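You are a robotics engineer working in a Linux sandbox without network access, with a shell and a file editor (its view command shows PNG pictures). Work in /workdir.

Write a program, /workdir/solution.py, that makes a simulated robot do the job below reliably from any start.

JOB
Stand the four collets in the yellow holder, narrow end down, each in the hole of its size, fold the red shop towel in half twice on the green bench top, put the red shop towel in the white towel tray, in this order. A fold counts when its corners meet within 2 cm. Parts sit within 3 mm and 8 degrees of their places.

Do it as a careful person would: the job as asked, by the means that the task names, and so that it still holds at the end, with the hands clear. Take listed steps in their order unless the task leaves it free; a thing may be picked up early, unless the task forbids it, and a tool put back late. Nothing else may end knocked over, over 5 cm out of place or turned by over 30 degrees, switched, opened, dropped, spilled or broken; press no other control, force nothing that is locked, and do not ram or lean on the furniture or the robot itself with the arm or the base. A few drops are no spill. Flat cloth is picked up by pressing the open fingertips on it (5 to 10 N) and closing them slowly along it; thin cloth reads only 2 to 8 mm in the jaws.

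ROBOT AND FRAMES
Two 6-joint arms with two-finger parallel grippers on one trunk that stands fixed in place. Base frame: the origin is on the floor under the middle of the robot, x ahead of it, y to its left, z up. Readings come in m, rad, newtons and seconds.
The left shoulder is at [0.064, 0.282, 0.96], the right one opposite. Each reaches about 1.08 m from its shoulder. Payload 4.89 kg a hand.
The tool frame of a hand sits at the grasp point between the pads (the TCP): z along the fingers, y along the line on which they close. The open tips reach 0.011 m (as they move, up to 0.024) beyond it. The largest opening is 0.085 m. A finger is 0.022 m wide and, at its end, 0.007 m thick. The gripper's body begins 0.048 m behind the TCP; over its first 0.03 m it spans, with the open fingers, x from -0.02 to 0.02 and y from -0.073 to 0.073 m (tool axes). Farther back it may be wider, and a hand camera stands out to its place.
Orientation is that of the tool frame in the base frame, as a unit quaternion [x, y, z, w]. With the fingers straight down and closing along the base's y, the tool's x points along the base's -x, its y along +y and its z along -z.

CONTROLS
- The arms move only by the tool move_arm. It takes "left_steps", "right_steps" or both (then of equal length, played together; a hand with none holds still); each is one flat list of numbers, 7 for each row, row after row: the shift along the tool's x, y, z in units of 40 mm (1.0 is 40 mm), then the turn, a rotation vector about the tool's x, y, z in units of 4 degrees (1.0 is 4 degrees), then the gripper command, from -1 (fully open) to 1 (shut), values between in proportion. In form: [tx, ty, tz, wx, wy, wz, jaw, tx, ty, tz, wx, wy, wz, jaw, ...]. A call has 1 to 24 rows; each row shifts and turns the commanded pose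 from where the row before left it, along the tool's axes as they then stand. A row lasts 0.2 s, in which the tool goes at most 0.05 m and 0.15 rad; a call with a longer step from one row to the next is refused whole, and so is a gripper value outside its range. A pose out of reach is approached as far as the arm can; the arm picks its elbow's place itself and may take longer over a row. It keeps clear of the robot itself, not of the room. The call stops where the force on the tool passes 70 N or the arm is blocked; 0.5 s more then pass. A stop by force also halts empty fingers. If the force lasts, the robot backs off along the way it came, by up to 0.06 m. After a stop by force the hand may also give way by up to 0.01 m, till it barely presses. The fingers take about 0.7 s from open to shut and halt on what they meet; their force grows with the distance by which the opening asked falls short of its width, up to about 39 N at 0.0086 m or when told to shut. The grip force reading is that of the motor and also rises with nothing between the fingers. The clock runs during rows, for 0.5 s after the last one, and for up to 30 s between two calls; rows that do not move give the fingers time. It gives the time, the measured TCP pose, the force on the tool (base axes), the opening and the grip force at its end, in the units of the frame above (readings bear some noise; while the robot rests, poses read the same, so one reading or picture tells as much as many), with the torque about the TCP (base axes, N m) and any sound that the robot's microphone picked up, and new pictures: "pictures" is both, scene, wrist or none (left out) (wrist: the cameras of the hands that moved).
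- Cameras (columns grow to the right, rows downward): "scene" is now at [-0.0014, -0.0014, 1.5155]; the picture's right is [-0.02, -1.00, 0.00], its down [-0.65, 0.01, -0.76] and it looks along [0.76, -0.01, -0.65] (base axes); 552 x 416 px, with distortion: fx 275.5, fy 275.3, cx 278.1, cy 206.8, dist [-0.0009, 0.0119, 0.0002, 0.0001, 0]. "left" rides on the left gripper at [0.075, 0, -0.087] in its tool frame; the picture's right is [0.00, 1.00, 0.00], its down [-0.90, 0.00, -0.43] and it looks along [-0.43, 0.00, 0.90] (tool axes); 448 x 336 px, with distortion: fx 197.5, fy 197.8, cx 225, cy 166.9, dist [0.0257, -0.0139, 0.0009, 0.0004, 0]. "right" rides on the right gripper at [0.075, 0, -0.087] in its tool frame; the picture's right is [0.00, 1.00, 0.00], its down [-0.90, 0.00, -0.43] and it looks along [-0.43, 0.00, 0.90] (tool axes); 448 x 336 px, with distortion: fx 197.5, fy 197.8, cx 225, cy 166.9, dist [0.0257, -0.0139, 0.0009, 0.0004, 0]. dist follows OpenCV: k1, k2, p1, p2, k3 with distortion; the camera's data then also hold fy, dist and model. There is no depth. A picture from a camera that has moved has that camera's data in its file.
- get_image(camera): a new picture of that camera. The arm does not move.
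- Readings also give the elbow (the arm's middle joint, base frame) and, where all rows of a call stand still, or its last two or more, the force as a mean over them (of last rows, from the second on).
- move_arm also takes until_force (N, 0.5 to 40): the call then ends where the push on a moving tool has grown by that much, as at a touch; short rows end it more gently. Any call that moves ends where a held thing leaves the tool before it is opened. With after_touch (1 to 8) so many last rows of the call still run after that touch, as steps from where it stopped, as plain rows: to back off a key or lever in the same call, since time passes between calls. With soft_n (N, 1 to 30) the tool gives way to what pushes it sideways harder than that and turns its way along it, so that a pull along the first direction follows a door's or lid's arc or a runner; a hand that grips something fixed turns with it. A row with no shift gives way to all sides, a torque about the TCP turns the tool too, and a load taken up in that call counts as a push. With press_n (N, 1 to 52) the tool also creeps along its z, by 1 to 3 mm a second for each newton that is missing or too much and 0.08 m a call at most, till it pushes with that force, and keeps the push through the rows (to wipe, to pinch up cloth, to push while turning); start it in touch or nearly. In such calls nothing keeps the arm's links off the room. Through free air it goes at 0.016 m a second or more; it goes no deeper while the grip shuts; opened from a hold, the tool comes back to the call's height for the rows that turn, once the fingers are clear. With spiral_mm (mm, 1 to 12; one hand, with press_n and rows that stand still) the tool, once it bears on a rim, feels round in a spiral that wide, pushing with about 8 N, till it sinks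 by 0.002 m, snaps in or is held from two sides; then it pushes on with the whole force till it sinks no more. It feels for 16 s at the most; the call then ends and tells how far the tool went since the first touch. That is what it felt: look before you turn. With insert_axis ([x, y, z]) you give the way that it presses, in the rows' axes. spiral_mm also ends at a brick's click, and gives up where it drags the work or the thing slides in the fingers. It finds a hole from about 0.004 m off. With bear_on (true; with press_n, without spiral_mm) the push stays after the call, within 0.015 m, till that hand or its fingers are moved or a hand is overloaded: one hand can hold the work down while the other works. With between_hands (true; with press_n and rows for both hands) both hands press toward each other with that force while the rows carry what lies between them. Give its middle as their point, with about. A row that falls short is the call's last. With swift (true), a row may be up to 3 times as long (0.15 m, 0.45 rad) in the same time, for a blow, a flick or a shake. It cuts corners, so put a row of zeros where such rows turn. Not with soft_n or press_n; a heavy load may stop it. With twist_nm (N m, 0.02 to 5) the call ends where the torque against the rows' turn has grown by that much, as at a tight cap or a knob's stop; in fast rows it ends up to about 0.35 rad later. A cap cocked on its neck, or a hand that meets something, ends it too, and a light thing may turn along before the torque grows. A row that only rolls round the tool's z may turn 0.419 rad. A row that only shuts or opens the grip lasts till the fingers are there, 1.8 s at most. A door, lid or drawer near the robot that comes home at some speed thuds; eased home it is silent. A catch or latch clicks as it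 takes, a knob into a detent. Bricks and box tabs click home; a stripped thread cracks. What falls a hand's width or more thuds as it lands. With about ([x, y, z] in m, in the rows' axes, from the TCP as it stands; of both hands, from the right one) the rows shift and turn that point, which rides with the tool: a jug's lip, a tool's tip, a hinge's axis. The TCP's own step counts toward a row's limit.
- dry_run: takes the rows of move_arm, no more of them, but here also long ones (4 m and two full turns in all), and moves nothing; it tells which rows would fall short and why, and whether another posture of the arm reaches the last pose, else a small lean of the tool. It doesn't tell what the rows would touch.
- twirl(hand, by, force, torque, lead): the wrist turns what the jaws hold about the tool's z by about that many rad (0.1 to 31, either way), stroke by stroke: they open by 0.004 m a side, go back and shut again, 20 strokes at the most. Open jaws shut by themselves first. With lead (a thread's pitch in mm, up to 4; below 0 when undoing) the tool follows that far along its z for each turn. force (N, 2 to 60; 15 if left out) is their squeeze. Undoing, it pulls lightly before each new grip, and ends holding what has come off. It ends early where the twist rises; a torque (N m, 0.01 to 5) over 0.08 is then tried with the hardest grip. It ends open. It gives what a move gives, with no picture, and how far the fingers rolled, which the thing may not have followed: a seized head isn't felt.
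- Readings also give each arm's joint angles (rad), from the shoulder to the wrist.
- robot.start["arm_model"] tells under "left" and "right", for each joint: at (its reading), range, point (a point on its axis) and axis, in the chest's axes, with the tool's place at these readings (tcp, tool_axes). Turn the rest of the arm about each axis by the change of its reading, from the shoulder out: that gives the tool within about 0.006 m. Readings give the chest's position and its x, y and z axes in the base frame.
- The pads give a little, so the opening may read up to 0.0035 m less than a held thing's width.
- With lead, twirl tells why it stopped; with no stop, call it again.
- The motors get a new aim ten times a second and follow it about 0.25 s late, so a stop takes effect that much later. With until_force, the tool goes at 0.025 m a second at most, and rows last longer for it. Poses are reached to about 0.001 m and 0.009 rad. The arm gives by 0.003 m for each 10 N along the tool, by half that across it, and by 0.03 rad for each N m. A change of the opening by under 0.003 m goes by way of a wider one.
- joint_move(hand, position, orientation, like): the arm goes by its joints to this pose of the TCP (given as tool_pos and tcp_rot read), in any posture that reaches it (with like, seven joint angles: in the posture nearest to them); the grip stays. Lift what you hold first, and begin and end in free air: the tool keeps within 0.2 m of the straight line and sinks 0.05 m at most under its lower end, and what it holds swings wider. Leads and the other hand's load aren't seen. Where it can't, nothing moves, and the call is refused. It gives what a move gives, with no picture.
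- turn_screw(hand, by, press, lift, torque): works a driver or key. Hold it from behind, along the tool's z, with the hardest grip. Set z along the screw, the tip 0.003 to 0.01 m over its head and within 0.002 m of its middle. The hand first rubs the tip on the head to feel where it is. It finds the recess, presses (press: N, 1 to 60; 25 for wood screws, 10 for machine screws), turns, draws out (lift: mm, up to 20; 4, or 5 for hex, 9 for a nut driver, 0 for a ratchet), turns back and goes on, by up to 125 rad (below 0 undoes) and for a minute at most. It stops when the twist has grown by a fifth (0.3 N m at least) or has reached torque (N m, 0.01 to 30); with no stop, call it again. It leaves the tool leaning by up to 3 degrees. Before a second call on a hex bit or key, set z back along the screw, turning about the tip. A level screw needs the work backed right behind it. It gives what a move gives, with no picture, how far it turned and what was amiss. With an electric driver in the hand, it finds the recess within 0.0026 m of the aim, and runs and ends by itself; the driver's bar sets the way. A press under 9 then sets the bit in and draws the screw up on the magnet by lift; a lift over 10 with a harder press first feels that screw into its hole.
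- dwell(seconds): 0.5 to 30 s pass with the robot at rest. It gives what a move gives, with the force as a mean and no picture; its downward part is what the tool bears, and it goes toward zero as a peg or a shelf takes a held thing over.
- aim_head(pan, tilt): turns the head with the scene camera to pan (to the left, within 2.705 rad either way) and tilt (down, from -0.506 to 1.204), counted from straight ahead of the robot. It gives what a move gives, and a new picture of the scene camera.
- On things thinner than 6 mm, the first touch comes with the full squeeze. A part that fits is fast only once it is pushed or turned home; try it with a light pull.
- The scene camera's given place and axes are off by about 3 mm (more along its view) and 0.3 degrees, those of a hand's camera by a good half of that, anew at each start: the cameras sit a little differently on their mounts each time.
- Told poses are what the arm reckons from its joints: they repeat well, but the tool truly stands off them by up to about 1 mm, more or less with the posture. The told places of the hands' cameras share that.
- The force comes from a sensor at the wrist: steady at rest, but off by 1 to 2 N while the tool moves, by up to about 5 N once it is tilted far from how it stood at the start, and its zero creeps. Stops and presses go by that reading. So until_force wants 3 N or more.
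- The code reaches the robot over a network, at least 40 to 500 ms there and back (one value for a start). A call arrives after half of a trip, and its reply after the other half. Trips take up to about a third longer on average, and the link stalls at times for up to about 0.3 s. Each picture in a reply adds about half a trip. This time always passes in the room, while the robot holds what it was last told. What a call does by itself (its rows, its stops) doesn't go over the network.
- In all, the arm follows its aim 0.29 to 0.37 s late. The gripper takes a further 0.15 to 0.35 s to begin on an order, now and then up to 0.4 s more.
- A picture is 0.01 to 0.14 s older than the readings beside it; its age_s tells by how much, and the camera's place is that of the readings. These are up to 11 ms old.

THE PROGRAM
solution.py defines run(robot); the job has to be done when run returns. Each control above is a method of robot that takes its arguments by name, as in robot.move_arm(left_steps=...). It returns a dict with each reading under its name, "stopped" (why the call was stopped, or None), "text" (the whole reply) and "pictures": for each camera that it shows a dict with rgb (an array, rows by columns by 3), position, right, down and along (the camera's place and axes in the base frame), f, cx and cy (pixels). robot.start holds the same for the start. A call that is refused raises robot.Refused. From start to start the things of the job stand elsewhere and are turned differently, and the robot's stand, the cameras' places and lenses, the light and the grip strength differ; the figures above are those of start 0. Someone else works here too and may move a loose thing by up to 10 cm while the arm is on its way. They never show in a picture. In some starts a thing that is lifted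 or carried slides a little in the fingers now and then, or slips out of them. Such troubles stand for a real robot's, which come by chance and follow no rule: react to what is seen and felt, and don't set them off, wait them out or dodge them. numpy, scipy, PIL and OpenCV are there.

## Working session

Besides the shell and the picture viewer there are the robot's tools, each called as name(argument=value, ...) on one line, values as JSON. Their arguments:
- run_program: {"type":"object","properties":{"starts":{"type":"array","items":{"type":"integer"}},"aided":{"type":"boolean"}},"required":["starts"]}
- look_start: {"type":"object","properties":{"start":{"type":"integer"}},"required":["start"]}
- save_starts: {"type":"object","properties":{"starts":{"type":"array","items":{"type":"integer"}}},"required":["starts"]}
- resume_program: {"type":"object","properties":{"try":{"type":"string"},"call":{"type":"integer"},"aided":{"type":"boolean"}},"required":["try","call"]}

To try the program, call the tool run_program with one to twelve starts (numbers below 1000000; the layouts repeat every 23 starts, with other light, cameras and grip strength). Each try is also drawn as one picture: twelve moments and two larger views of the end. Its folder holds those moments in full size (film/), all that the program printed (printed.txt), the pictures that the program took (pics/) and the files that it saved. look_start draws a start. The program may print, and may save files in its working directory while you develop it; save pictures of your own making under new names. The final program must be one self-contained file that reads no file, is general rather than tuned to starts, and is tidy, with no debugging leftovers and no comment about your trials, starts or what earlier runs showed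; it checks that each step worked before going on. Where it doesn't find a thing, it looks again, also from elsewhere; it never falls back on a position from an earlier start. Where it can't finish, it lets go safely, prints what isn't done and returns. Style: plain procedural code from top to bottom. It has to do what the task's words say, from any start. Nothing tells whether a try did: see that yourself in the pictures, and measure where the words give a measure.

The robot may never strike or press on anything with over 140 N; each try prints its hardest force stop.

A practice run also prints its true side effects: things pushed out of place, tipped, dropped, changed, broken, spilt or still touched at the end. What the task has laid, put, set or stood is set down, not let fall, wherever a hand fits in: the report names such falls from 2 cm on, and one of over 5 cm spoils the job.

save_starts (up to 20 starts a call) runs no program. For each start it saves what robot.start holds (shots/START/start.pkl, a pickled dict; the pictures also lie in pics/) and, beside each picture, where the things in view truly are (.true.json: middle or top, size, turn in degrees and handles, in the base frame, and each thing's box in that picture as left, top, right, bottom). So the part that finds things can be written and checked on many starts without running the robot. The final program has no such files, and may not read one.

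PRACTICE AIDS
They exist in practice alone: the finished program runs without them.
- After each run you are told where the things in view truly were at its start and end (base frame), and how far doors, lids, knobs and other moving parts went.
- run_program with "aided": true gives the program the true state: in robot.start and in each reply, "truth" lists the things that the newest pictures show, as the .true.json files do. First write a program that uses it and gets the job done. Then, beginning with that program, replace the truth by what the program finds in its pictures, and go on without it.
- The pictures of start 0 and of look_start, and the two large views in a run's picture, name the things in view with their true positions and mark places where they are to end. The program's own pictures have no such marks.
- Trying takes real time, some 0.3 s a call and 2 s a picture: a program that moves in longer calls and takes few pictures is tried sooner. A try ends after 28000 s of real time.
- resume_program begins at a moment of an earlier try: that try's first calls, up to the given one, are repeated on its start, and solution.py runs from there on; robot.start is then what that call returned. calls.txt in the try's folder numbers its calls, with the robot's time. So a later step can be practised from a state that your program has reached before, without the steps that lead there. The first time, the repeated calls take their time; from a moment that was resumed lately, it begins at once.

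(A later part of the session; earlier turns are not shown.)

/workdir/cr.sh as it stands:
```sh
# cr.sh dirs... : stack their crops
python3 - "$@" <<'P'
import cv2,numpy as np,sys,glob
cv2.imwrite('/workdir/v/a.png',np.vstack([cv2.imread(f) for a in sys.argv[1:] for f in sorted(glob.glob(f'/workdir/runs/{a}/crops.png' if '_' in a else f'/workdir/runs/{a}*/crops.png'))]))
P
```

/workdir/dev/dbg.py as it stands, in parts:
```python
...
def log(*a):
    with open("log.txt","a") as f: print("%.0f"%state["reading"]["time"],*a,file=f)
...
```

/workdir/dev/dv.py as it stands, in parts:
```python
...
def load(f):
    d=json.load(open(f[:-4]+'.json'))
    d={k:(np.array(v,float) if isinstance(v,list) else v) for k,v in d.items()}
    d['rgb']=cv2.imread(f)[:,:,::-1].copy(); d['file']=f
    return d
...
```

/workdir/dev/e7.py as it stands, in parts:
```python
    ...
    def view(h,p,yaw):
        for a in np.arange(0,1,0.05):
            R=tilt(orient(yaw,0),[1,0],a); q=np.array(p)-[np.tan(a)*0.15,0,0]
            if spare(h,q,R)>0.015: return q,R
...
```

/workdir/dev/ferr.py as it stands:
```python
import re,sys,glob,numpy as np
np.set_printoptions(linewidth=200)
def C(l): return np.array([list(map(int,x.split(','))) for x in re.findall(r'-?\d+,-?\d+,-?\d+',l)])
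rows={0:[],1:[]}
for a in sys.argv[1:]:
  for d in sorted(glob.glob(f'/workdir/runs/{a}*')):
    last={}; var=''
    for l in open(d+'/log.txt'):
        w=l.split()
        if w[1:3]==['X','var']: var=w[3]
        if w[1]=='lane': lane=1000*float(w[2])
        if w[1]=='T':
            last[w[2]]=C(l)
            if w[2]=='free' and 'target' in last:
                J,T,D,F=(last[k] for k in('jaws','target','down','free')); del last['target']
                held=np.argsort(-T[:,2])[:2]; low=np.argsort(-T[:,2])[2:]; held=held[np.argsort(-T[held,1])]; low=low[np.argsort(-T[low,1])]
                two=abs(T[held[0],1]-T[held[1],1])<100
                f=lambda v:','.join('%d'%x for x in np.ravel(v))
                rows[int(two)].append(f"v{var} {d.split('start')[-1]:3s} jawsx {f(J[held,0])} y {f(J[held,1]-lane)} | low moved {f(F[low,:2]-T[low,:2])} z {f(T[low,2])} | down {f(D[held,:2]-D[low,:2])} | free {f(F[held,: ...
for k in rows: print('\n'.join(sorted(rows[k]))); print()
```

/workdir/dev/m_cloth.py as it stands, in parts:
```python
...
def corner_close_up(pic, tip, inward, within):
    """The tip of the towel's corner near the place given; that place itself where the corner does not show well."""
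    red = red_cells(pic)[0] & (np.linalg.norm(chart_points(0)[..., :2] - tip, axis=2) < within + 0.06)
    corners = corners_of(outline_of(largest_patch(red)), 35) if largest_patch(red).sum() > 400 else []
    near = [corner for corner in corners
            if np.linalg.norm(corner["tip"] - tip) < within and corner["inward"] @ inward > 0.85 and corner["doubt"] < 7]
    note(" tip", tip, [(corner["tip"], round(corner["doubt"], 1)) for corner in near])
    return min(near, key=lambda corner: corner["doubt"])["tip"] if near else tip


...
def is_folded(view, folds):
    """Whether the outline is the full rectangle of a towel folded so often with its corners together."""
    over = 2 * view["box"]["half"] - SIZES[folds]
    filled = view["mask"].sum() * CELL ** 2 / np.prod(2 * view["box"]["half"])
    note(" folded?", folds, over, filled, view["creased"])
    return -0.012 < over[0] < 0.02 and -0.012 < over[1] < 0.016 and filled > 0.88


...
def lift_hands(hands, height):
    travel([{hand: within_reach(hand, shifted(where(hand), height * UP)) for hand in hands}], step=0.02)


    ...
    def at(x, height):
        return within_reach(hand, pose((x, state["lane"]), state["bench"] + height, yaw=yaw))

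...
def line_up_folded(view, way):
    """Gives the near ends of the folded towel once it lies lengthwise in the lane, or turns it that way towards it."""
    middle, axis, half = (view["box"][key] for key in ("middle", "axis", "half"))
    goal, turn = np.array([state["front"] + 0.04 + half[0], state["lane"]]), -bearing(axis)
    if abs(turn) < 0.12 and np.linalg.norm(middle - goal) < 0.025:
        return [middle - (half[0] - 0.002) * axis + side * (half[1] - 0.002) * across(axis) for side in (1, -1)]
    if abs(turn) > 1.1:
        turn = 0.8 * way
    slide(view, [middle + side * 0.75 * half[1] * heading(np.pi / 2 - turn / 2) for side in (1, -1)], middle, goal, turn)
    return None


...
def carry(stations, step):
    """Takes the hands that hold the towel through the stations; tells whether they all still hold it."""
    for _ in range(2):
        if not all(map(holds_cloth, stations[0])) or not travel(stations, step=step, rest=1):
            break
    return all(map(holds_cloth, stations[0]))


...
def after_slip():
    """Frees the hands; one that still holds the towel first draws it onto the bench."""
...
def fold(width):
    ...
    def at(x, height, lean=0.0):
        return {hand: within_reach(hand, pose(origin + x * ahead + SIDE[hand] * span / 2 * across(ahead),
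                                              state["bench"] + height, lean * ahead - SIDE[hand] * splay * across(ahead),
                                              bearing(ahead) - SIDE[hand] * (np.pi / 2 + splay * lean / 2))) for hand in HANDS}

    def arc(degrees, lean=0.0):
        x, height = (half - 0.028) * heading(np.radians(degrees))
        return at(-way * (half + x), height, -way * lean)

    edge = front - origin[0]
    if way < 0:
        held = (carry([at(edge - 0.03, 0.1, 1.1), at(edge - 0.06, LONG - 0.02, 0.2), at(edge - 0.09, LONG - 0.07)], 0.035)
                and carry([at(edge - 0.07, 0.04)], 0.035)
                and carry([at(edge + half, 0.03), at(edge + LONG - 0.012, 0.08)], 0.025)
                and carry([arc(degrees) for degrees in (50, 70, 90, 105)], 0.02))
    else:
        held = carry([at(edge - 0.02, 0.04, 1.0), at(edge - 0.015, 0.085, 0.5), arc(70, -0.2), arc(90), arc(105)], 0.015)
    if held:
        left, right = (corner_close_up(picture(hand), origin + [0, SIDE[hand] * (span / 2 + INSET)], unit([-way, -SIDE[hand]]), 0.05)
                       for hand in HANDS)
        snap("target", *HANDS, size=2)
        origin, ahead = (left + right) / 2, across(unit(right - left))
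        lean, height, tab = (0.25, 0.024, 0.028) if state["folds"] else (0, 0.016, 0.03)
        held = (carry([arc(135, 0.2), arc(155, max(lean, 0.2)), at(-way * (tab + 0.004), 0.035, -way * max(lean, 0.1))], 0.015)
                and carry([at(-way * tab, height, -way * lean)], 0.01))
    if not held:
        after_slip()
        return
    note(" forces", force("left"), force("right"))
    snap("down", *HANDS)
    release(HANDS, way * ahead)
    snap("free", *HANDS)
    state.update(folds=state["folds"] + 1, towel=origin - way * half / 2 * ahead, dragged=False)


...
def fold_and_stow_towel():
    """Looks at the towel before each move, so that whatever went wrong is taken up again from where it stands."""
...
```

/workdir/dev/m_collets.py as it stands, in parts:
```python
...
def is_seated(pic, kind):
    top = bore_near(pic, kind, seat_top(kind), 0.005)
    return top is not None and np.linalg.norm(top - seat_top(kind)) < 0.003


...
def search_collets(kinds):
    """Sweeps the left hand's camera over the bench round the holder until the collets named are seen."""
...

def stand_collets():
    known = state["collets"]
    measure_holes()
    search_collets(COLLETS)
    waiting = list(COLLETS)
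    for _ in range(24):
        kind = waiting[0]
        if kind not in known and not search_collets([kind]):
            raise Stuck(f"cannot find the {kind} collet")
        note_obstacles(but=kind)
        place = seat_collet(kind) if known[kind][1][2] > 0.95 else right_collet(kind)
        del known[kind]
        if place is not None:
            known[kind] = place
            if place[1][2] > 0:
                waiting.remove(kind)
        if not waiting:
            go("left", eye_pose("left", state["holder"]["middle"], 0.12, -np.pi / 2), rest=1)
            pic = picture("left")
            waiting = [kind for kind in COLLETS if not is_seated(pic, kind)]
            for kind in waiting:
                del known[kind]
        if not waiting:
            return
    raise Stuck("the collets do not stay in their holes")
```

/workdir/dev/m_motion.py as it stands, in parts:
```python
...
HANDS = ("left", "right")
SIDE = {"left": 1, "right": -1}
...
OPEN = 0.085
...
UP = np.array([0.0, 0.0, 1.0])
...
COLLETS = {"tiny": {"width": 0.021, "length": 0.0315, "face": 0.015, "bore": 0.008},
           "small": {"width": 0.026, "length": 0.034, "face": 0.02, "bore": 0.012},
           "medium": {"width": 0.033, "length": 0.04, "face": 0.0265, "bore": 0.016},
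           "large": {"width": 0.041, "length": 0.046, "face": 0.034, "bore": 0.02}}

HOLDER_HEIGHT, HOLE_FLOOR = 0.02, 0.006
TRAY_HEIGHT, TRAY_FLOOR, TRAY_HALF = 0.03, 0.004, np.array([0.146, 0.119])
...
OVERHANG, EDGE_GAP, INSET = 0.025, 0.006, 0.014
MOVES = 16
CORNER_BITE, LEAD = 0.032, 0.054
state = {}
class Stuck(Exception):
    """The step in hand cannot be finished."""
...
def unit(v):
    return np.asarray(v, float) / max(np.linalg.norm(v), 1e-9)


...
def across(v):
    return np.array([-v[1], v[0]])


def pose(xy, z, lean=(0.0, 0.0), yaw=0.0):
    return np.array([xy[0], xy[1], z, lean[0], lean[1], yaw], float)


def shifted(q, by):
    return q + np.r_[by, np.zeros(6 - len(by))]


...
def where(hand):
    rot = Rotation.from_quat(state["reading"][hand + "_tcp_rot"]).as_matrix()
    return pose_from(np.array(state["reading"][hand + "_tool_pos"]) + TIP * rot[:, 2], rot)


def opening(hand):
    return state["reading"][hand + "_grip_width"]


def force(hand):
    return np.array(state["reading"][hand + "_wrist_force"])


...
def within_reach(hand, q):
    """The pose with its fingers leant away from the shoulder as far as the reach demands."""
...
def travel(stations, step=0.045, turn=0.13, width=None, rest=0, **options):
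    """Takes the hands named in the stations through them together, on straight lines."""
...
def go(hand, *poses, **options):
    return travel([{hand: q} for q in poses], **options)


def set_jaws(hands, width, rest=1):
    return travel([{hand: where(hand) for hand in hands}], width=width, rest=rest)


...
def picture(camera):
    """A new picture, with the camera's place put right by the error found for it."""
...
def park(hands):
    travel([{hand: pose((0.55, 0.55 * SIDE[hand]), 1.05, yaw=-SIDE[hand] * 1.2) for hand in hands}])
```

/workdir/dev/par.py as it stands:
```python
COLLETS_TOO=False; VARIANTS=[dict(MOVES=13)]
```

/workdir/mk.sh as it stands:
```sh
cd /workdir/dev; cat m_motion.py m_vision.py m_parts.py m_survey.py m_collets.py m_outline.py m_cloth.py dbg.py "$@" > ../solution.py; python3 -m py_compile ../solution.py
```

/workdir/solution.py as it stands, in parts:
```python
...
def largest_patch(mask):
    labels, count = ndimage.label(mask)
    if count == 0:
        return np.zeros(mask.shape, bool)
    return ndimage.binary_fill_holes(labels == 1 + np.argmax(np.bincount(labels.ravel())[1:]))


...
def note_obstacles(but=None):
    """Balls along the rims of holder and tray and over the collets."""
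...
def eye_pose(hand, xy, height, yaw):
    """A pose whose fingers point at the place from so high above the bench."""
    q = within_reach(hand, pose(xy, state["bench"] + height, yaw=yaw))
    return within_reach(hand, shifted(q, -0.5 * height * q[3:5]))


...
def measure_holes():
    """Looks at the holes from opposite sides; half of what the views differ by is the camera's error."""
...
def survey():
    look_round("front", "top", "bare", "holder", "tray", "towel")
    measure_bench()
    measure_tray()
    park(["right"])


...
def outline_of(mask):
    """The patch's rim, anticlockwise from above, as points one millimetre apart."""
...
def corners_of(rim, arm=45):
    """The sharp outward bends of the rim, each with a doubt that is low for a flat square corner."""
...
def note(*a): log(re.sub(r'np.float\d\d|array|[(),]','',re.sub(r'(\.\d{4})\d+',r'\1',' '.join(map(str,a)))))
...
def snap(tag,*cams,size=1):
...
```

View /workdir/v/a.png

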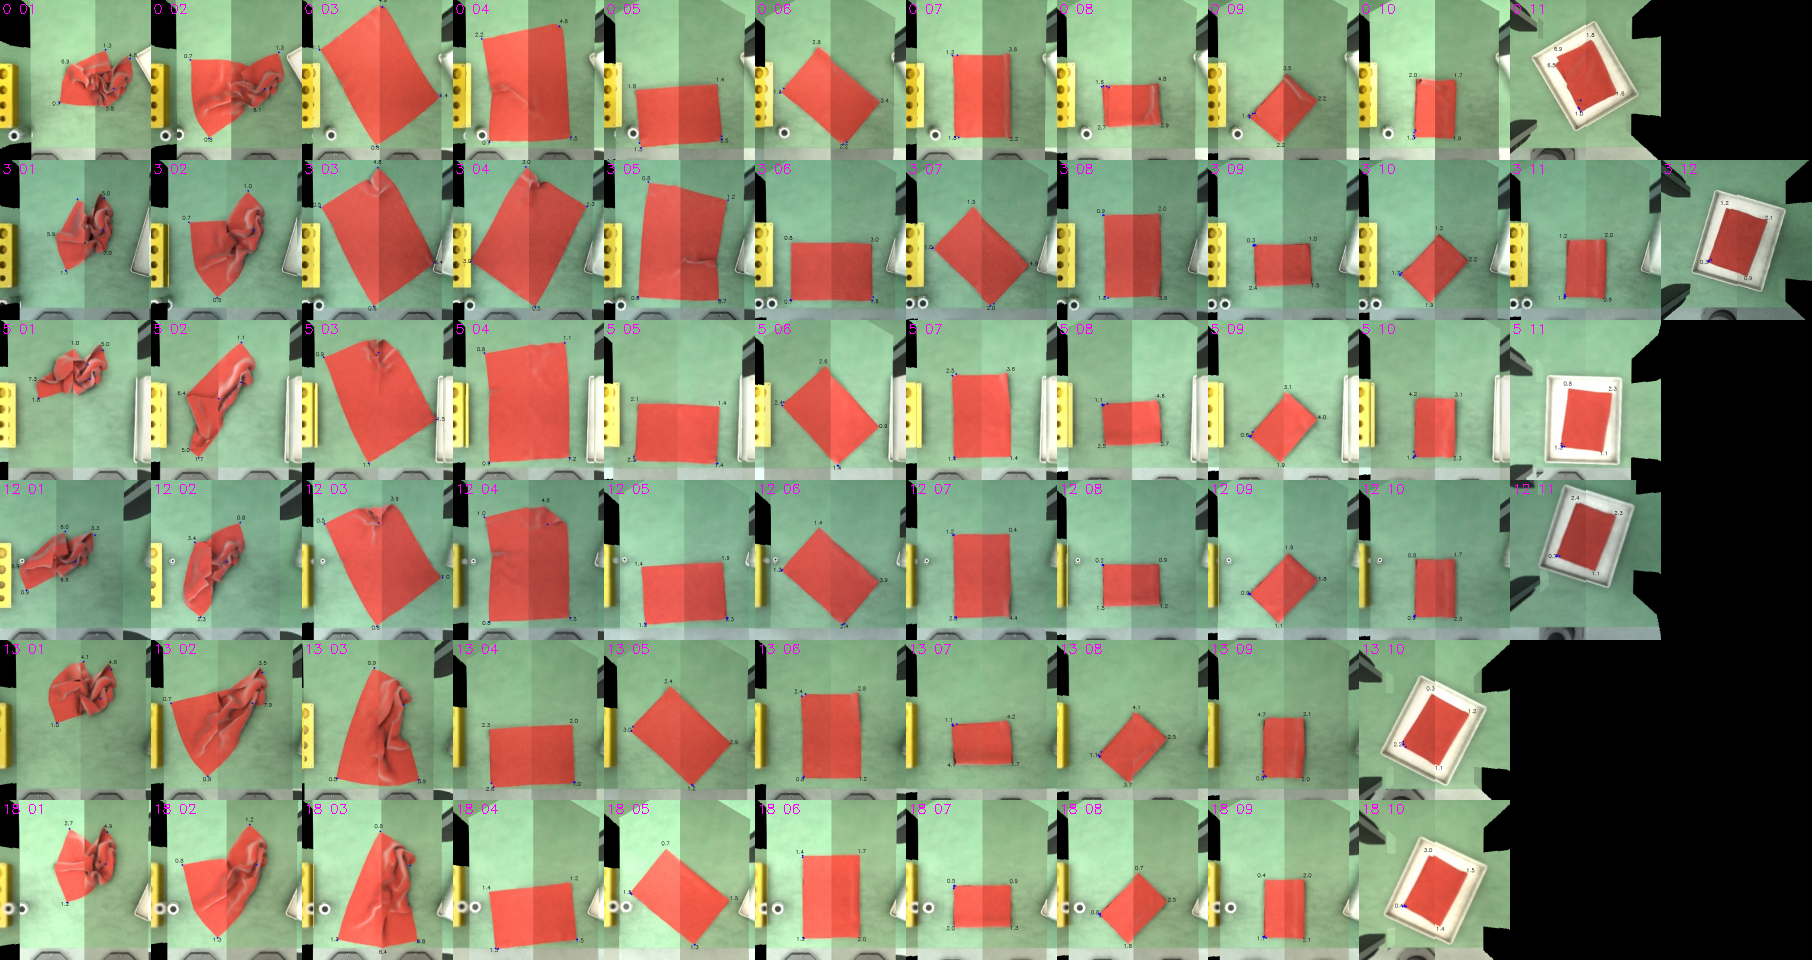

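```bash
cd /workdir && python3 dev/ferr.py 042 041; grep -h -B1 -A1 '!!' runs/042_*/log.txt | cut -c1-220; sh cr.sh 042_start0 042_start5 042_start13
```

```text
v0 0   jawsx 580,585 y 141,-145 | low moved -14,-1,8,-3 z 1,1 | down 45,-3,18,4 | free -18,-4,-12,1 z 1,2
v0 12  jawsx 586,588 y 143,-145 | low moved 0,0,1,-1 z 1,1 | down 31,-2,30,8 | free -5,-1,-5,3 z 2,1
v0 13  jawsx 587,587 y 140,-143 | low moved 0,0,0,0 z 1,1 | down 30,-6,25,7 | free -14,-8,-1,-5 z 1,2
v0 18  jawsx 584,583 y 143,-144 | low moved -1,0,1,-1 z 1,4 | down 32,-3,27,9 | free -3,-2,-7,4 z 2,1
v0 18  jawsx 594,581 y 136,-136 | low moved -11,-2,0,0 z 1,1 | down 44,-6,28,15 | free -2,-10,-2,1 z 1,1
v0 2   jawsx 585,584 y 145,-142 | low moved 6,2,0,-1 z 1,6 | down 26,-4,29,4 | free -12,-1,-4,1 z 1,2
v0 20  jawsx 587,586 y 141,-143 | low moved 0,0,0,-1 z 1,1 | down 31,-5,29,7 | free -5,-4,-4,2 z 2,3
v0 3   jawsx 585,584 y 144,-145 | low moved 0,-1,4,-2 z 1,1 | down 33,-3,26,5 | free -3,0,-13,4 z 6,1
v0 5   jawsx 584,591 y 142,-147 | low moved 8,1,0,1 z 1,1 | down 23,-9,32,1 | free -14,-4,2,-3 z 1,5
v0 8   jawsx 584,585 y 145,-143 | low moved 2,1,0,-2 z 1,3 | down 28,-5,28,1 | free -9,1,-4,1 z 2,1
v0 9   jawsx 586,586 y 145,-142 | low moved -1,3,-1,1 z 11,1 | down 27,-3,33,3 | free -7,-1,-2,0 z 3,8
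v1 0   jawsx 584,591 y 144,-147 | low moved -3,-3,1,-1 z 1,1 | down 34,0,26,-4 | free -15,-15,-2,-10 z 18,1
v1 0   jawsx 600,585 y 134,-144 | low moved 0,0,0,-2 z 1,1 | down 35,-12,32,5 | free -7,-13,2,-5 z 14,5
v1 1   jawsx 591,591 y 146,-131 | low moved 1,3,1,0 z 12,1 | down 20,-5,29,14 | free -2,-3,-5,4 z 2,7
v1 12  jawsx 585,588 y 144,-143 | low moved 1,0,-15,2 z 1,13 | down 30,-1,45,-3 | free -3,5,-8,2 z 2,7
v1 13  jawsx 585,585 y 141,-145 | low moved 1,0,-1,-3 z 1,1 | down 27,-5,26,0 | free -4,3,-10,4 z 2,11
v1 4   jawsx 586,590 y 142,-146 | low moved -1,1,0,0 z 8,1 | down 27,-5,29,3 | free -4,2,-12,7 z 2,1

v0 0   jawsx 585,585 y 96,82 | low moved -1,1,0,0 z 1,1 | down -26,-6,-25,-5 | free 4,-7,-4,-7 z 6,18
v0 12  jawsx 587,583 y 100,93 | low moved 3,0,2,0 z 2,1 | down -26,-1,-25,-4 | free 2,-1,-1,0 z 6,9
v0 13  jawsx 587,592 y 101,101 | low moved 0,0,0,0 z 1,1 | down -25,0,-33,13 | free 7,3,-7,16 z 3,5
v0 18  jawsx 581,581 y 99,97 | low moved 0,0,0,0 z 4,1 | down -18,-4,-24,-5 | free 10,-2,2,-3 z 5,7
v0 18  jawsx 586,582 y 100,90 | low moved 1,0,0,0 z 2,1 | down -25,-3,-25,-10 | free 2,-2,1,-8 z 4,6
v0 2   jawsx 589,587 y 103,97 | low moved 0,-1,1,-1 z 1,1 | down -27,3,-27,8 | free 0,4,-6,12 z 3,5
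v0 20  jawsx 589,586 y 103,96 | low moved 2,-1,1,0 z 2,1 | down -25,-1,-28,-4 | free 2,-3,-4,-6 z 5,13
v0 3   jawsx 583,581 y 97,87 | low moved 1,0,2,0 z 4,1 | down -23,-9,-22,-15 | free 4,-3,2,-7 z 6,9
v0 5   jawsx 583,587 y 101,100 | low moved 0,0,0,0 z 1,1 | down -24,3,-30,14 | free 4,6,-6,17 z 3,12
v0 8   jawsx 587,585 y 103,96 | low moved 0,0,0,0 z 2,1 | down -28,2,-27,3 | free 3,1,-1,7 z 5,11
v0 9   jawsx 586,587 y 103,101 | low moved 0,1,0,1 z 3,4 | down -22,4,-24,7 | free 4,6,-1,10 z 2,9
v1 0   jawsx 588,876 y 102,104 | low moved 0,0,51,9 z 1,7 | down -37,20,155,100 | free -4,17,155,100 z 6,5
v1 1   jawsx 587,584 y 100,96 | low moved 0,0,-1,1 z 2,1 | down -22,-6,-23,-8 | free 4,-4,2,-5 z 6,8
v1 12  jawsx 593,593 y 102,86 | low moved 1,0,0,0 z 2,1 | down -27,1,-20,-12 | free -5,2,1,-9 z 4,11
v1 4   jawsx 588,583 y 104,90 | low moved 3,-1,3,0 z 2,1 | down -27,1,-23,-9 | free -1,2,1,-1 z 5,8

138 slide [[-0.062 -0.001  0.     0.     0.     0.028] [-0.056 -0.001  0.     0.     0.     0.028]] [0.0014 0.0011]
154   !! stopped in row 9 left hand: the held thing left the tool; the commanded p [0.0 0.0] [[ 0.595  0.072  0.746  1.454 -0.001 -1.573] [ 0.596 -0.193  0.746  1.292 -0.006  1.569]] gap 0.064
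156    T jaws 907,-148,1 995,5,1 587,80,6 587,-204,6 d 325 415 177 284 393 458
--
127 slide [[-0.063  0.001  0.     0.     0.     0.026] [-0.057  0.001  0.     0.     0.     0.026]] [0.0013 0.0010]
144   !! stopped in row 9 left hand: the held thing left the tool; the commanded p [0.001 0.0] [[ 0.594  0.166  0.746  1.309 -0.05  -1.612] [ 0.594 -0.088  0.746  1.452  0.058  1.611]] gap 0.055
145    T jaws 912,-83,1 984,82,1 594,176,11 581,-97,3 d 331 401 180 273 410 441
```

View /workdir/v/a.png

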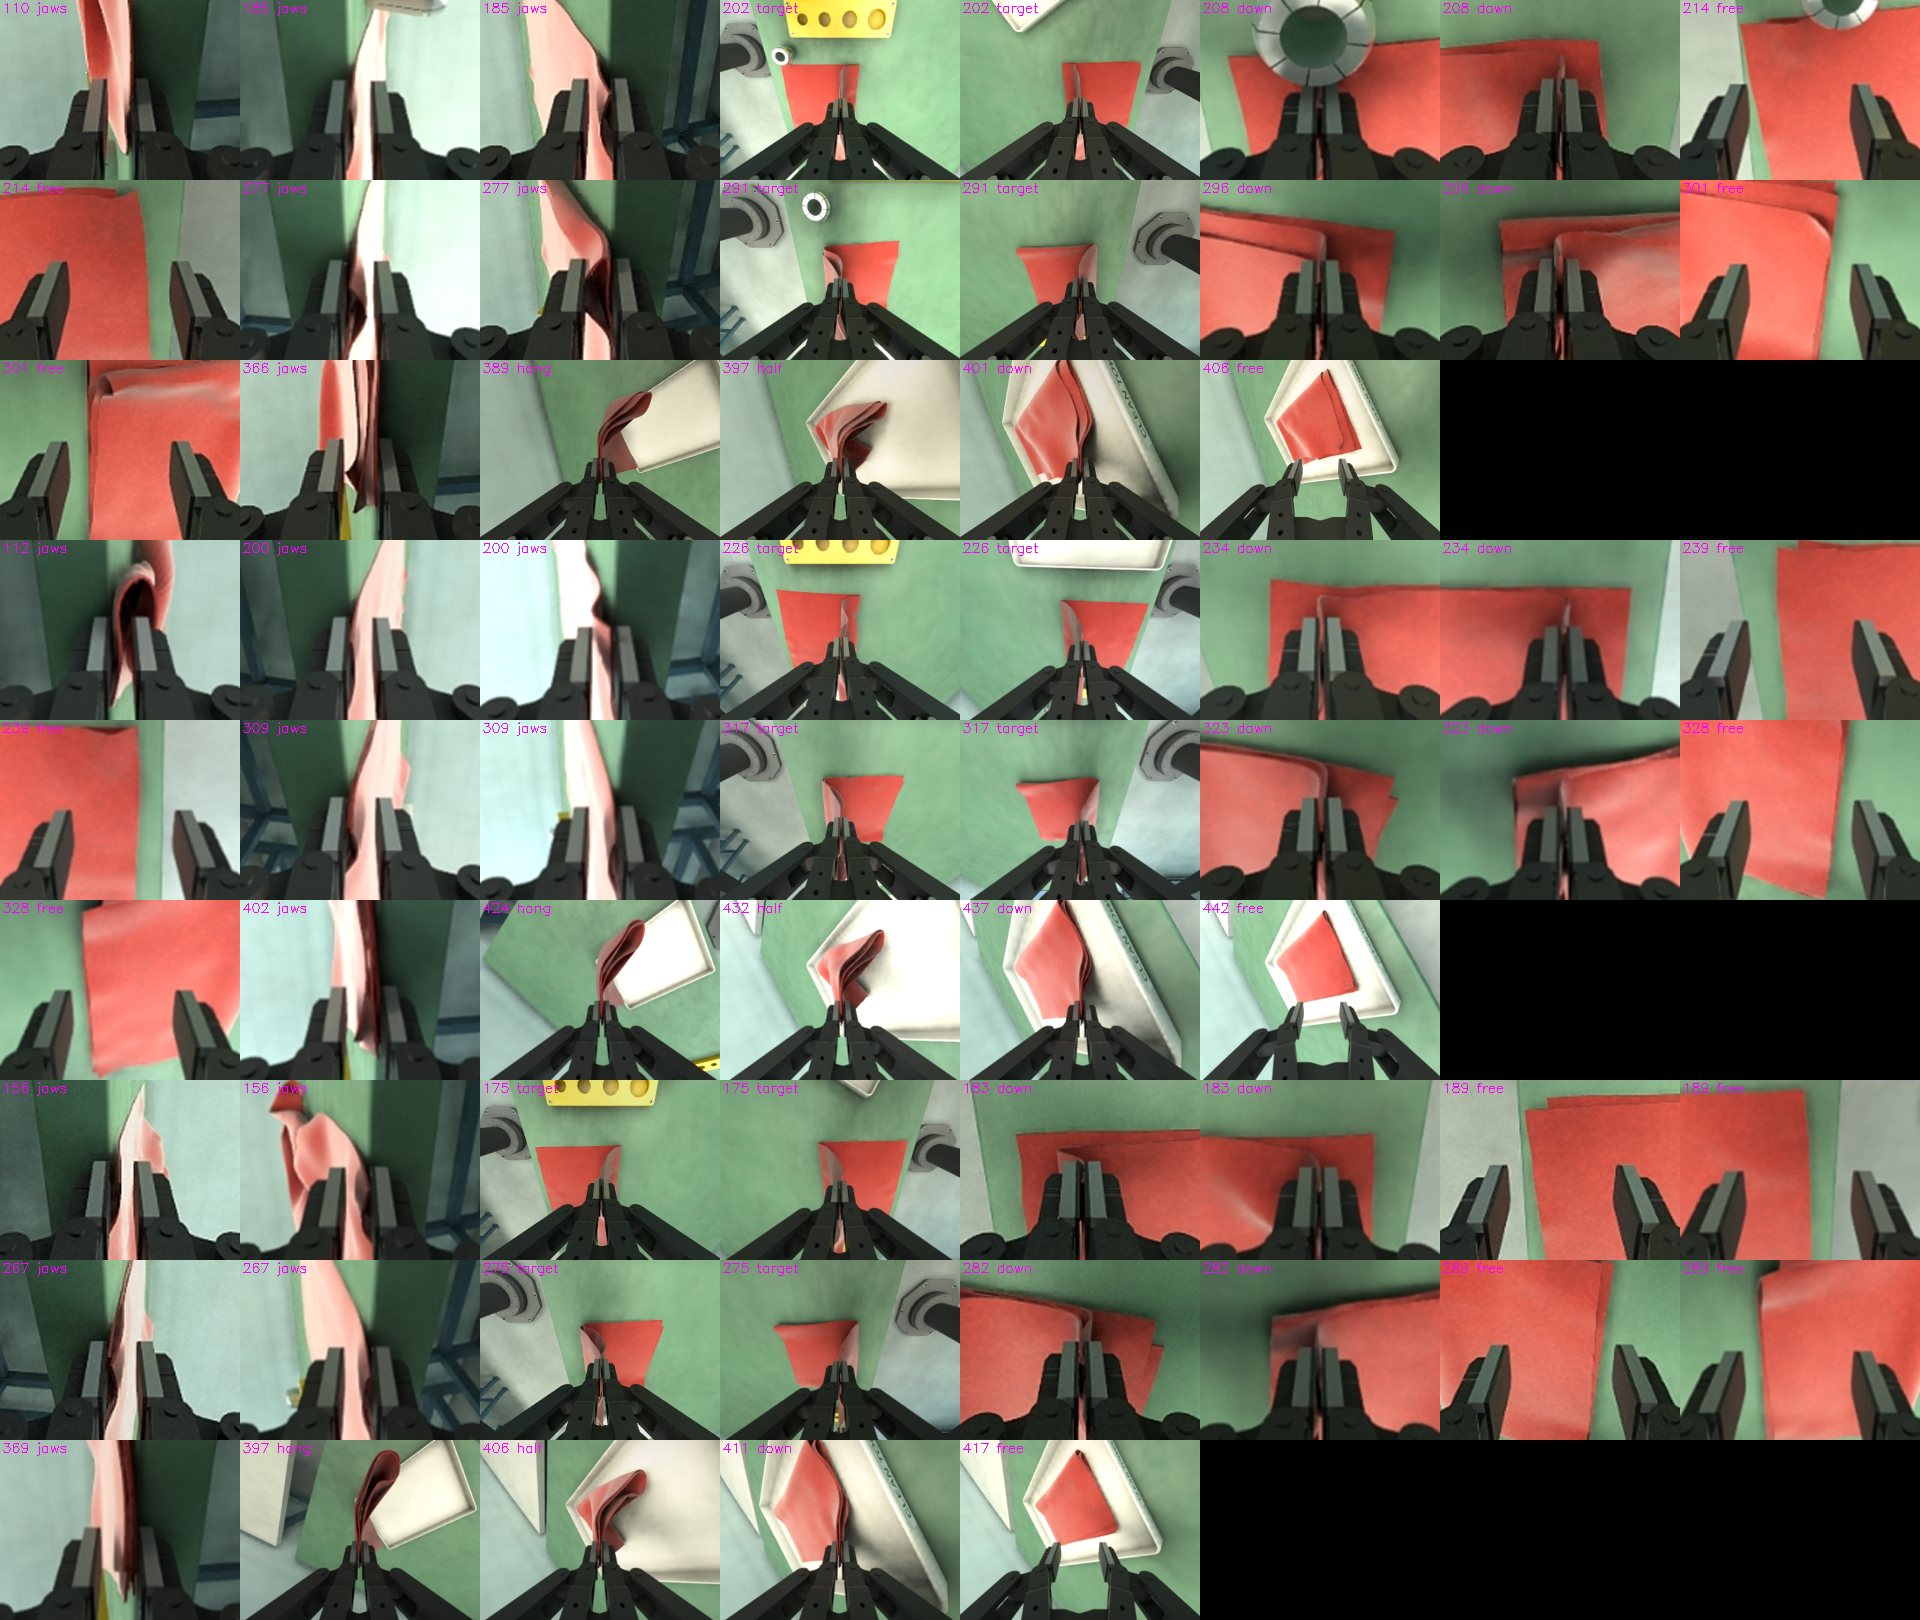

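```bash
cd /workdir && cat > dev/lay.py <<'P'
import re,sys,glob,numpy as np
def C(l): return np.array([list(map(int,x.split(','))) for x in re.findall(r'-?\d+,-?\d+,-?\d+',l)])
# per try: L2,L3,L4 relative to L1 in (v: fold-2 way, u: fold-1 way); + = sticks out
acc={}
for a in sys.argv[1:]:
  for d in sorted(glob.glob(f'/workdir/runs/{a}*'),key=lambda d:int(d.split('start')[-1])):
    ev=[];tray=None;var=''
    for l in open(d+'/log.txt'):
        w=l.split()
        if w[1]=='T': ev.append((w[2],C(l)))
        if w[1:3]==['X','var']: var=w[3]
        if w[1]=='tray': tray=1000*np.array([float(x) for x in re.findall(r'-?\d\.\d*',l)][:2])
    fr=[i for i,e in enumerate(ev) if e[0]=='free']
    if len(fr)<3 or ev[fr[-1]-2][0]!='half': continue
    f1,f2,f3=fr[-3:]
    h1=set(np.argsort(-ev[f1-2][1][:,2])[:2]); h2=set(np.argsort(-ev[f2-2][1][:,2])[:2]); al={0,1,2,3}
    try: L=[list(s)[0] for s in(al-h1-h2,h1-h2,h1&h2,h2-h1)]
    except IndexError: continue
    f=lambda v:' '.join('%3d,%-3d'%tuple(np.round(x)) for x in v)
    c=ev[f1][1][L]; s=np.sign(c[0,1]-c[3,1])
    r1=np.array([[(c[1]-c[0])[1]*s,-(c[1]-c[0])[0]],[-(c[2]-c[3])[1]*s,-(c[2]-c[3])[0]]])
    c=ev[f2][1][L]; r2=(c[1:]-c[0])[:,:2]
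    def rot(c,out):
        a=np.arctan2(402,293)-np.arctan2(out[1],out[0]); R=np.array([[np.cos(a),-np.sin(a)],[np.sin(a),np.cos(a)]]); return (c[1:]-c[0])[:,:2]@R.T
    j=[i for i,e in enumerate(ev) if e[0]=='jaws'][-1]
    r3=rot(ev[j][1][L],[-1,0]); c=ev[f3][1][L]; r4=rot(c,c[0,:2]-tray)
    for k,r in enumerate((r1,r2,r3,r4)): acc.setdefault(k,[]).append(r)
    print(f"v{var}{d.split('start')[-1]:>4s} f1 {f(r1)} |f2 {f(r2)} |jaws {f(r3)} |tray {f(r4)} z {c[:,2]} max {np.linalg.norm(c[:,None]-c,axis=2).max():.0f}")
for n,g in(('mean',np.mean),('std ',np.std)): print(n,'  ',' |    '.join(f(g(acc[k],0)) for k in acc))
P
python3 dev/lay.py 042 041 038
```

```text
v0   0 f1  -4,18   -1,12  |f2  -2,19    2,12   -4,-7  |jaws   0,21    3,14  -13,-11 |tray  -2,17   -2,6   -19,-20 z [ 5  5 10 20] max 44
v0   3 f1   0,3    -4,13  |f2  -1,3     3,0     2,-7  |jaws   0,4     1,0    -1,-4  |tray  -2,-1   -2,-6   -8,-11 z [ 5  7 10 14] max 16
v0   5 f1  -4,14    3,-2  |f2  -5,13   -1,19   -6,17  |jaws  -3,13    1,20   -5,19  |tray  -4,9    -4,12  -12,9   z [ 5  6 10 17] max 20
v0  12 f1  -1,5    -3,5   |f2   0,4     2,3    -1,0   |jaws   1,4     2,3    -2,1   |tray  -1,2    -3,-1  -11,-3  z [ 5  6 10 13] max 14
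v0  13 f1  -8,14    5,1   |f2  -7,14    0,17   -7,16  |jaws  -7,15   -1,18  -10,20  |tray  -7,7    -6,8   -18,9   z [ 5  7  9 10] max 21
v0  18 f1 -10,2    -1,2   |f2  -6,2     4,0     2,-3  |jaws  -6,3     3,1    -2,2   |tray  -7,-2   -3,-6  -11,-6  z [ 5  7  9 13] max 14
v1   1 f1  -3,2    -4,5   |f2  -2,2     2,-2    2,-5  |jaws  -3,3     1,-1   -1,-1  |tray  -5,1    -2,-3   -9,-4  z [ 5  7 10 12] max 12
v0   2 f1  -1,12   -1,4   |f2  -2,12   -2,16   -6,12  |jaws  -1,13   -1,17   -6,13  |tray  -1,7    -5,9   -10,4   z [ 5  6  8 10] max 12
v1   4 f1   2,4    -7,12  |f2   2,4     1,6     1,-1  |jaws   2,5     2,7    -1,2   |tray   0,0    -3,-1   -7,-7  z [ 5  7  9 11] max 12
v0   8 f1   1,9    -1,4   |f2   0,9     3,10   -1,7   |jaws   1,9     1,12   -2,8   |tray  -1,3    -4,5    -8,1   z [ 5  6  9 10] max 10
v0   9 f1  -1,7     0,2   |f2  -2,7     2,13   -1,10  |jaws  -2,9     2,15   -3,13  |tray  -4,3    -4,7   -10,5   z [ 8  8  9 14] max 13
v1  12 f1   5,3    -2,8   |f2   5,3     0,5     1,-9  |jaws   6,3     0,7     0,-6  |tray   5,1    -6,2    -7,-13 z [ 5  7 10 11] max 19
v0  18 f1  -2,3    -4,7   |f2  -1,3     1,1     1,-8  |jaws  -1,4     1,3    -3,-4  |tray  -1,0    -1,-3   -8,-11 z [ 5  7  8 10] max 14
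v0  20 f1  -4,5    -2,4   |f2  -2,4     0,1    -4,-6  |jaws  -2,4     0,2    -7,-4  |tray  -3,2    -4,-2  -12,-11 z [ 5  7  9 17] max 20
v0   1 f1   0,5    -1,2   |f2   0,5     2,0    -4,-2  |jaws   1,5     2,1    -4,0   |tray   0,2    -1,-3  -11,-5  z [ 5  7 11 12] max 14
v2   2 f1   4,8    -3,11  |f2   4,8     8,13    8,0   |jaws   5,9     9,14    5,3   |tray   2,5     3,7    -3,-2  z [ 5  7 10 13] max 12
v1   3 f1  -3,5    -2,4   |f2  -3,5     4,9     1,5   |jaws  -2,5     4,9     0,5   |tray  -2,3    -2,5    -8,1   z [ 5  6 11 18] max 15
v2   5 f1   1,3    -5,9   |f2   2,3     5,13    4,-2  |jaws   3,4     7,12    4,0   |tray   1,1     1,8    -5,-5  z [ 5  7  8 17] max 17
v2   6 f1   5,6    -7,3   |f2   5,6     7,7     7,1   |jaws   6,6     8,7     6,2   |tray   3,2     3,-1   -2,-7  z [ 5  7  9 10] max 10
v2   7 f1   3,3    -6,2   |f2   4,3     7,3     6,0   |jaws   4,3     7,4     3,1   |tray   3,1     2,0    -3,-3  z [ 5  7  8 10] max 8
v0   8 f1   1,2    -2,9   |f2   2,3     8,0     2,-9  |jaws   2,3     8,1     3,-6  |tray   1,-4    3,-9   -6,-14 z [ 5  7 10 17] max 19
v0  10 f1  -1,4     0,4   |f2  -2,3     7,0     5,-3  |jaws  -2,4     6,0     2,1   |tray  -3,0    -2,-5   -9,-7  z [ 7  8  9 10] max 12
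v0  12 f1   6,6    -2,11  |f2   5,5     9,5     8,-13 |jaws   5,5     7,6     7,-11 |tray   4,1     3,1    -1,-17 z [ 5  7  9 18] max 22
v1  18 f1   4,3     0,11  |f2   3,2     9,-4    6,-22 |jaws   3,2     8,-3    5,-20 |tray   1,-2    3,-8   -5,-24 z [ 5  6  9 11] max 25
v1  22 f1   2,7    -5,6   |f2   0,6     6,7     8,-1  |jaws   1,7     7,7     4,1   |tray  -3,1    -1,0    -6,-6  z [ 5  7 20 19] max 16
mean      0,6    -2,6   |      0,6     4,6     1,-1  |      0,7     3,7    -1,1   |     -1,2    -1,1    -8,-6 
std       4,4     3,4   |      3,4     3,6     5,9   |      3,5     3,6     5,9   |      3,4     3,6     4,8  
```

```bash
cd /workdir && ls shots/0 shots/0/pics | head -20; python3 - <<'P'
import json,glob
for f in glob.glob('/workdir/shots/3/**/*scene*.true.json',recursive=True):
    d=json.load(open(f))
    for x in (d if isinstance(d,list) else d.get('things',d)): print(str(x)[:260])
P
```

```text
shots/0:
pics
start.pkl

shots/0/pics:
000_left.json
000_left.png
000_left.true.json
000_right.json
000_right.png
000_right.true.json
000_scene.json
000_scene.png
000_scene.true.json
{'name': 'large collet', 'centre': [0.64, 0.268, 0.763], 'size': [0.041, 0.041, 0.046], 'yaw': 144.0, 'tilt': 0, 'foot_top_z': [0.74, 0.786], 'box': [201, 249, 213, 264]}
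{'name': 'medium collet', 'centre': [0.68, 0.47, 0.76], 'size': [0.033, 0.033, 0.04], 'yaw': 31.0, 'tilt': 0, 'foot_top_z': [0.74, 0.78], 'box': [150, 242, 162, 254]}
{'name': 'small collet', 'centre': [0.866, 0.35, 0.757], 'size': [0.026, 0.026, 0.034], 'yaw': 71.0, 'tilt': 0, 'foot_top_z': [0.74, 0.774], 'box': [197, 212, 203, 220]}
{'name': 'tiny collet', 'centre': [0.781, 0.49, 0.756], 'size': [0.021, 0.021, 0.032], 'yaw': -66.0, 'tilt': 0, 'foot_top_z': [0.74, 0.771], 'box': [158, 226, 164, 234]}
{'name': 'red shop towel', 'centre': [0.887, 0.006, 0.758], 'corners': [[0.746, 0.094, 0.741], [0.827, -0.056, 0.746], [1.005, -0.049, 0.741], [0.864, 0.134, 0.752]], 'top_z': 0.806, 'own_corners': [[0.89, -0.04, 0.741], [1.006, -0.044, 0.776], [1.001, 0.052, 
{'name': 'green bench top', 'top': [0.97, 0.0, 0.74], 'size': [1.38, 0.7], 'yaw': -90.0}
{'name': 'white towel tray', 'top': [0.853, -0.293, 0.744], 'size': [0.224, 0.278], 'yaw': -106.0}
```

```bash
cd /workdir && python3 - <<'P'
p='/workdir/dev/m_cloth.py'; s=open(p).read()
a=s.index('''    if held:
        left, right = (corner_close_up'''); b=s.index('''    if not held:
        after_slip()
        return
    note(" forces", force("left")''')
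s=s[:a]+'''    lean, height, tab = (0.25, 0.024, 0.025) if state["folds"] else (0, 0.016, 0.034)
    if held:
        origin, ahead = far_hem(0.05)
        snap("target", *HANDS, size=2)
        held = carry([arc(135, 0.2), arc(155, max(lean, 0.2)), at(-way * (tab + 0.004), 0.035, -way * max(lean, 0.1))], 0.015)
    if held:
        origin, ahead = far_hem(0.02)
        held = carry([at(-way * tab, height, -way * lean)], 0.01)
'''+s[b:]
s=s.replace('''    edge = front - origin[0]
''','''    def far_hem(within):
        left, right = (corner_close_up(picture(hand), origin + SIDE[hand] * (span / 2 + INSET) * across(ahead),
                                       unit(-way * ahead - SIDE[hand] * across(ahead)), within) for hand in HANDS)
        return (left + right) / 2, across(unit(right - left))

    edge = front - origin[0]
''')
s=s.replace("corners_of(outline_of(largest_patch(red)), 35)","corners_of(outline_of(largest_patch(red)), 30)")
s=s.replace('''        return [middle - (half[0] - 0.002) * axis + side * (half[1] - 0.002) * across(axis) for side in (1, -1)]
''','''        ends = [middle - (half[0] - 0.002) * axis + side * (half[1] - 0.002) * across(axis) for side in (1, -1)]
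        return [next((corner["tip"] for corner in view["corners"] if np.linalg.norm(corner["tip"] - end) < 0.012), end)
                for end in ends]
''')
s=s.replace("and filled > 0.88",'and filled > 0.88 and view["creased"] < 0.2')
open(p,'w').write(s)
p='/workdir/dev/m_collets.py'; s=open(p).read()
s=s.replace('''def stand_collets():
    known = state["collets"]
    measure_holes()
    search_collets(COLLETS)
    waiting = list(COLLETS)
    for _ in range(24):
        kind = waiting[0]
''','''def unseated_collets():
    """Looks down on the holder; gives the collets that are not in their holes, and forgets their places."""
    go("left", eye_pose("left", state["holder"]["middle"], 0.12, -np.pi / 2), width=OPEN, rest=1)
    pic = picture("left")
    missing = [kind for kind in COLLETS if not is_seated(pic, kind)]
    for kind in missing:
        del state["collets"][kind]
    return missing


def seat_collets(waiting):
    known = state["collets"]
    for _ in range(24):
        if not waiting:
            note_obstacles()
            return
        kind = waiting[0]
''')
a=s.index('''        if not waiting:
            go("left", eye_pose("left", state["holder"]["middle"], 0.12''')
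s=s[:a]+'''        waiting = waiting or unseated_collets()
    raise Stuck("the collets do not stay in their holes")


def stand_collets():
    measure_holes()
    search_collets(COLLETS)
    seat_collets(list(COLLETS))
'''
open(p,'w').write(s)
open('/workdir/dev/m_run.py','w').write('''

# ---------------------------------------------------------------- the job

def let_go():
    """Sets whatever is still held down on the bench, opens the jaws and takes the arms aside."""
    holders = [hand for hand in HANDS if state["jaws"][hand] == 0 and opening(hand) > 0.0006]
    if holders:
        lift_hands(holders, 0.06)
        middle = np.mean([where(hand)[1] for hand in holders])
        down = {hand: pose((state["front"] + 0.18, state["lane"] + where(hand)[1] - middle), state["bench"] + 0.004,
                           yaw=where(hand)[5]) for hand in holders}
        travel([{hand: within_reach(hand, shifted(q, 0.45 * UP)) for hand, q in down.items()},
                {hand: within_reach(hand, shifted(q, 0.06 * UP)) for hand, q in down.items()}], step=0.03)
        travel([{hand: within_reach(hand, q) for hand, q in down.items()}], step=0.004, until_force=4)
        set_jaws(holders, 0.06, rest=2)
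    lift_hands(HANDS, 0.08)
    set_jaws(HANDS, OPEN)
    park(HANDS)


def run(robot):
    state.clear()
    state.update({"robot": robot, "reading": robot.start, "jaws": dict.fromkeys(HANDS, OPEN), "camera error": {},
                  "bench": BENCH_HEIGHT, "collets": {}, "met": set(), "folds": 0, "dragged": False, "tried": []})
    begin(robot)  # DEBUG
    to_do = ["stand the collets in the holder", "fold the towel twice and put it in the tray"]
    try:
        survey()
        note("lane", state["lane"], state["front"], state["bench"])
        stand_collets()
        first = to_do.pop(0)
        fold_and_stow_towel()
        to_do = [first]
        park(HANDS)
        seat_collets(unseated_collets())
        print("Done: the collets stand in the holder and the folded towel lies in the tray.")
        note("DONE")
    except (Stuck, robot.Refused) as trouble:
        print(f"Not done: {'; '.join(to_do)} ({trouble}).")
        note("STUCK", trouble)
    let_go()
''')
p='/workdir/dev/m_motion.py'; s=open(p).read()
s=s.replace("HOLDER_HEIGHT, HOLE_FLOOR","BENCH_HEIGHT = 0.74\nHOLDER_HEIGHT, HOLE_FLOOR",1).replace("MOVES = 16","MOVES = 50"); open(p,'w').write(s)
open('/workdir/build.py','w').write('''import ast,re,sys
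src="".join(open(f"/workdir/dev/m_{n}.py").read()+"\\n\\n" for n in "motion vision parts survey collets outline cloth run".split())
lines=src.split("\\n"); drop=set()
DBG={"note","snap","shot","show_view"}
isdbg=lambda n:isinstance(n,ast.Expr) and isinstance(n.value,ast.Call) and getattr(n.value.func,"id",None) in DBG
for n in ast.walk(ast.parse(src)):
    if isdbg(n) or (isinstance(n,ast.If) and all(map(isdbg,n.body)) and not n.orelse): drop|=set(range(n.lineno-1,n.end_lineno))
out="\\n".join(l for i,l in enumerate(lines) if i not in drop and "# DEBUG" not in l)
out=re.sub(r"\\n{4,}","\\n\\n\\n",out).strip()+"\\n"
compile(out,"s","exec"); open("/workdir/solution.py","w").write(out)
print(len(out.split("\\n")),"lines; long:",[i+1 for i,l in enumerate(out.split("\\n")) if len(l)>120])
''')
P
cat > dev/e21.py <<'P'
_begin=begin
def begin(robot):
    _begin(robot); k=int(round(robot.start["left_tool_pos"][0]*1e4))%len(VARIANTS); globals().update(VARIANTS[k]); log("X var",k)
P
cat > full.sh <<'P'
echo "VARIANTS=$1" > /workdir/dev/par.py; sh /workdir/mk.sh par.py m_run.py e21.py
P
python3 build.py; python3 -m pyflakes solution.py 2>&1 | head; sh full.sh '[dict(MOVES=18)]'
```

```text
1495 lines; long: [492, 494, 506, 510, 533, 562, 609, 789, 901, 904, 908, 1065, 1103, 1116, 1202, 1222, 1252, 1271, 1372, 1373, 1386, 1391, 1395, 1432]
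python3.13: No module named pyflakes
```

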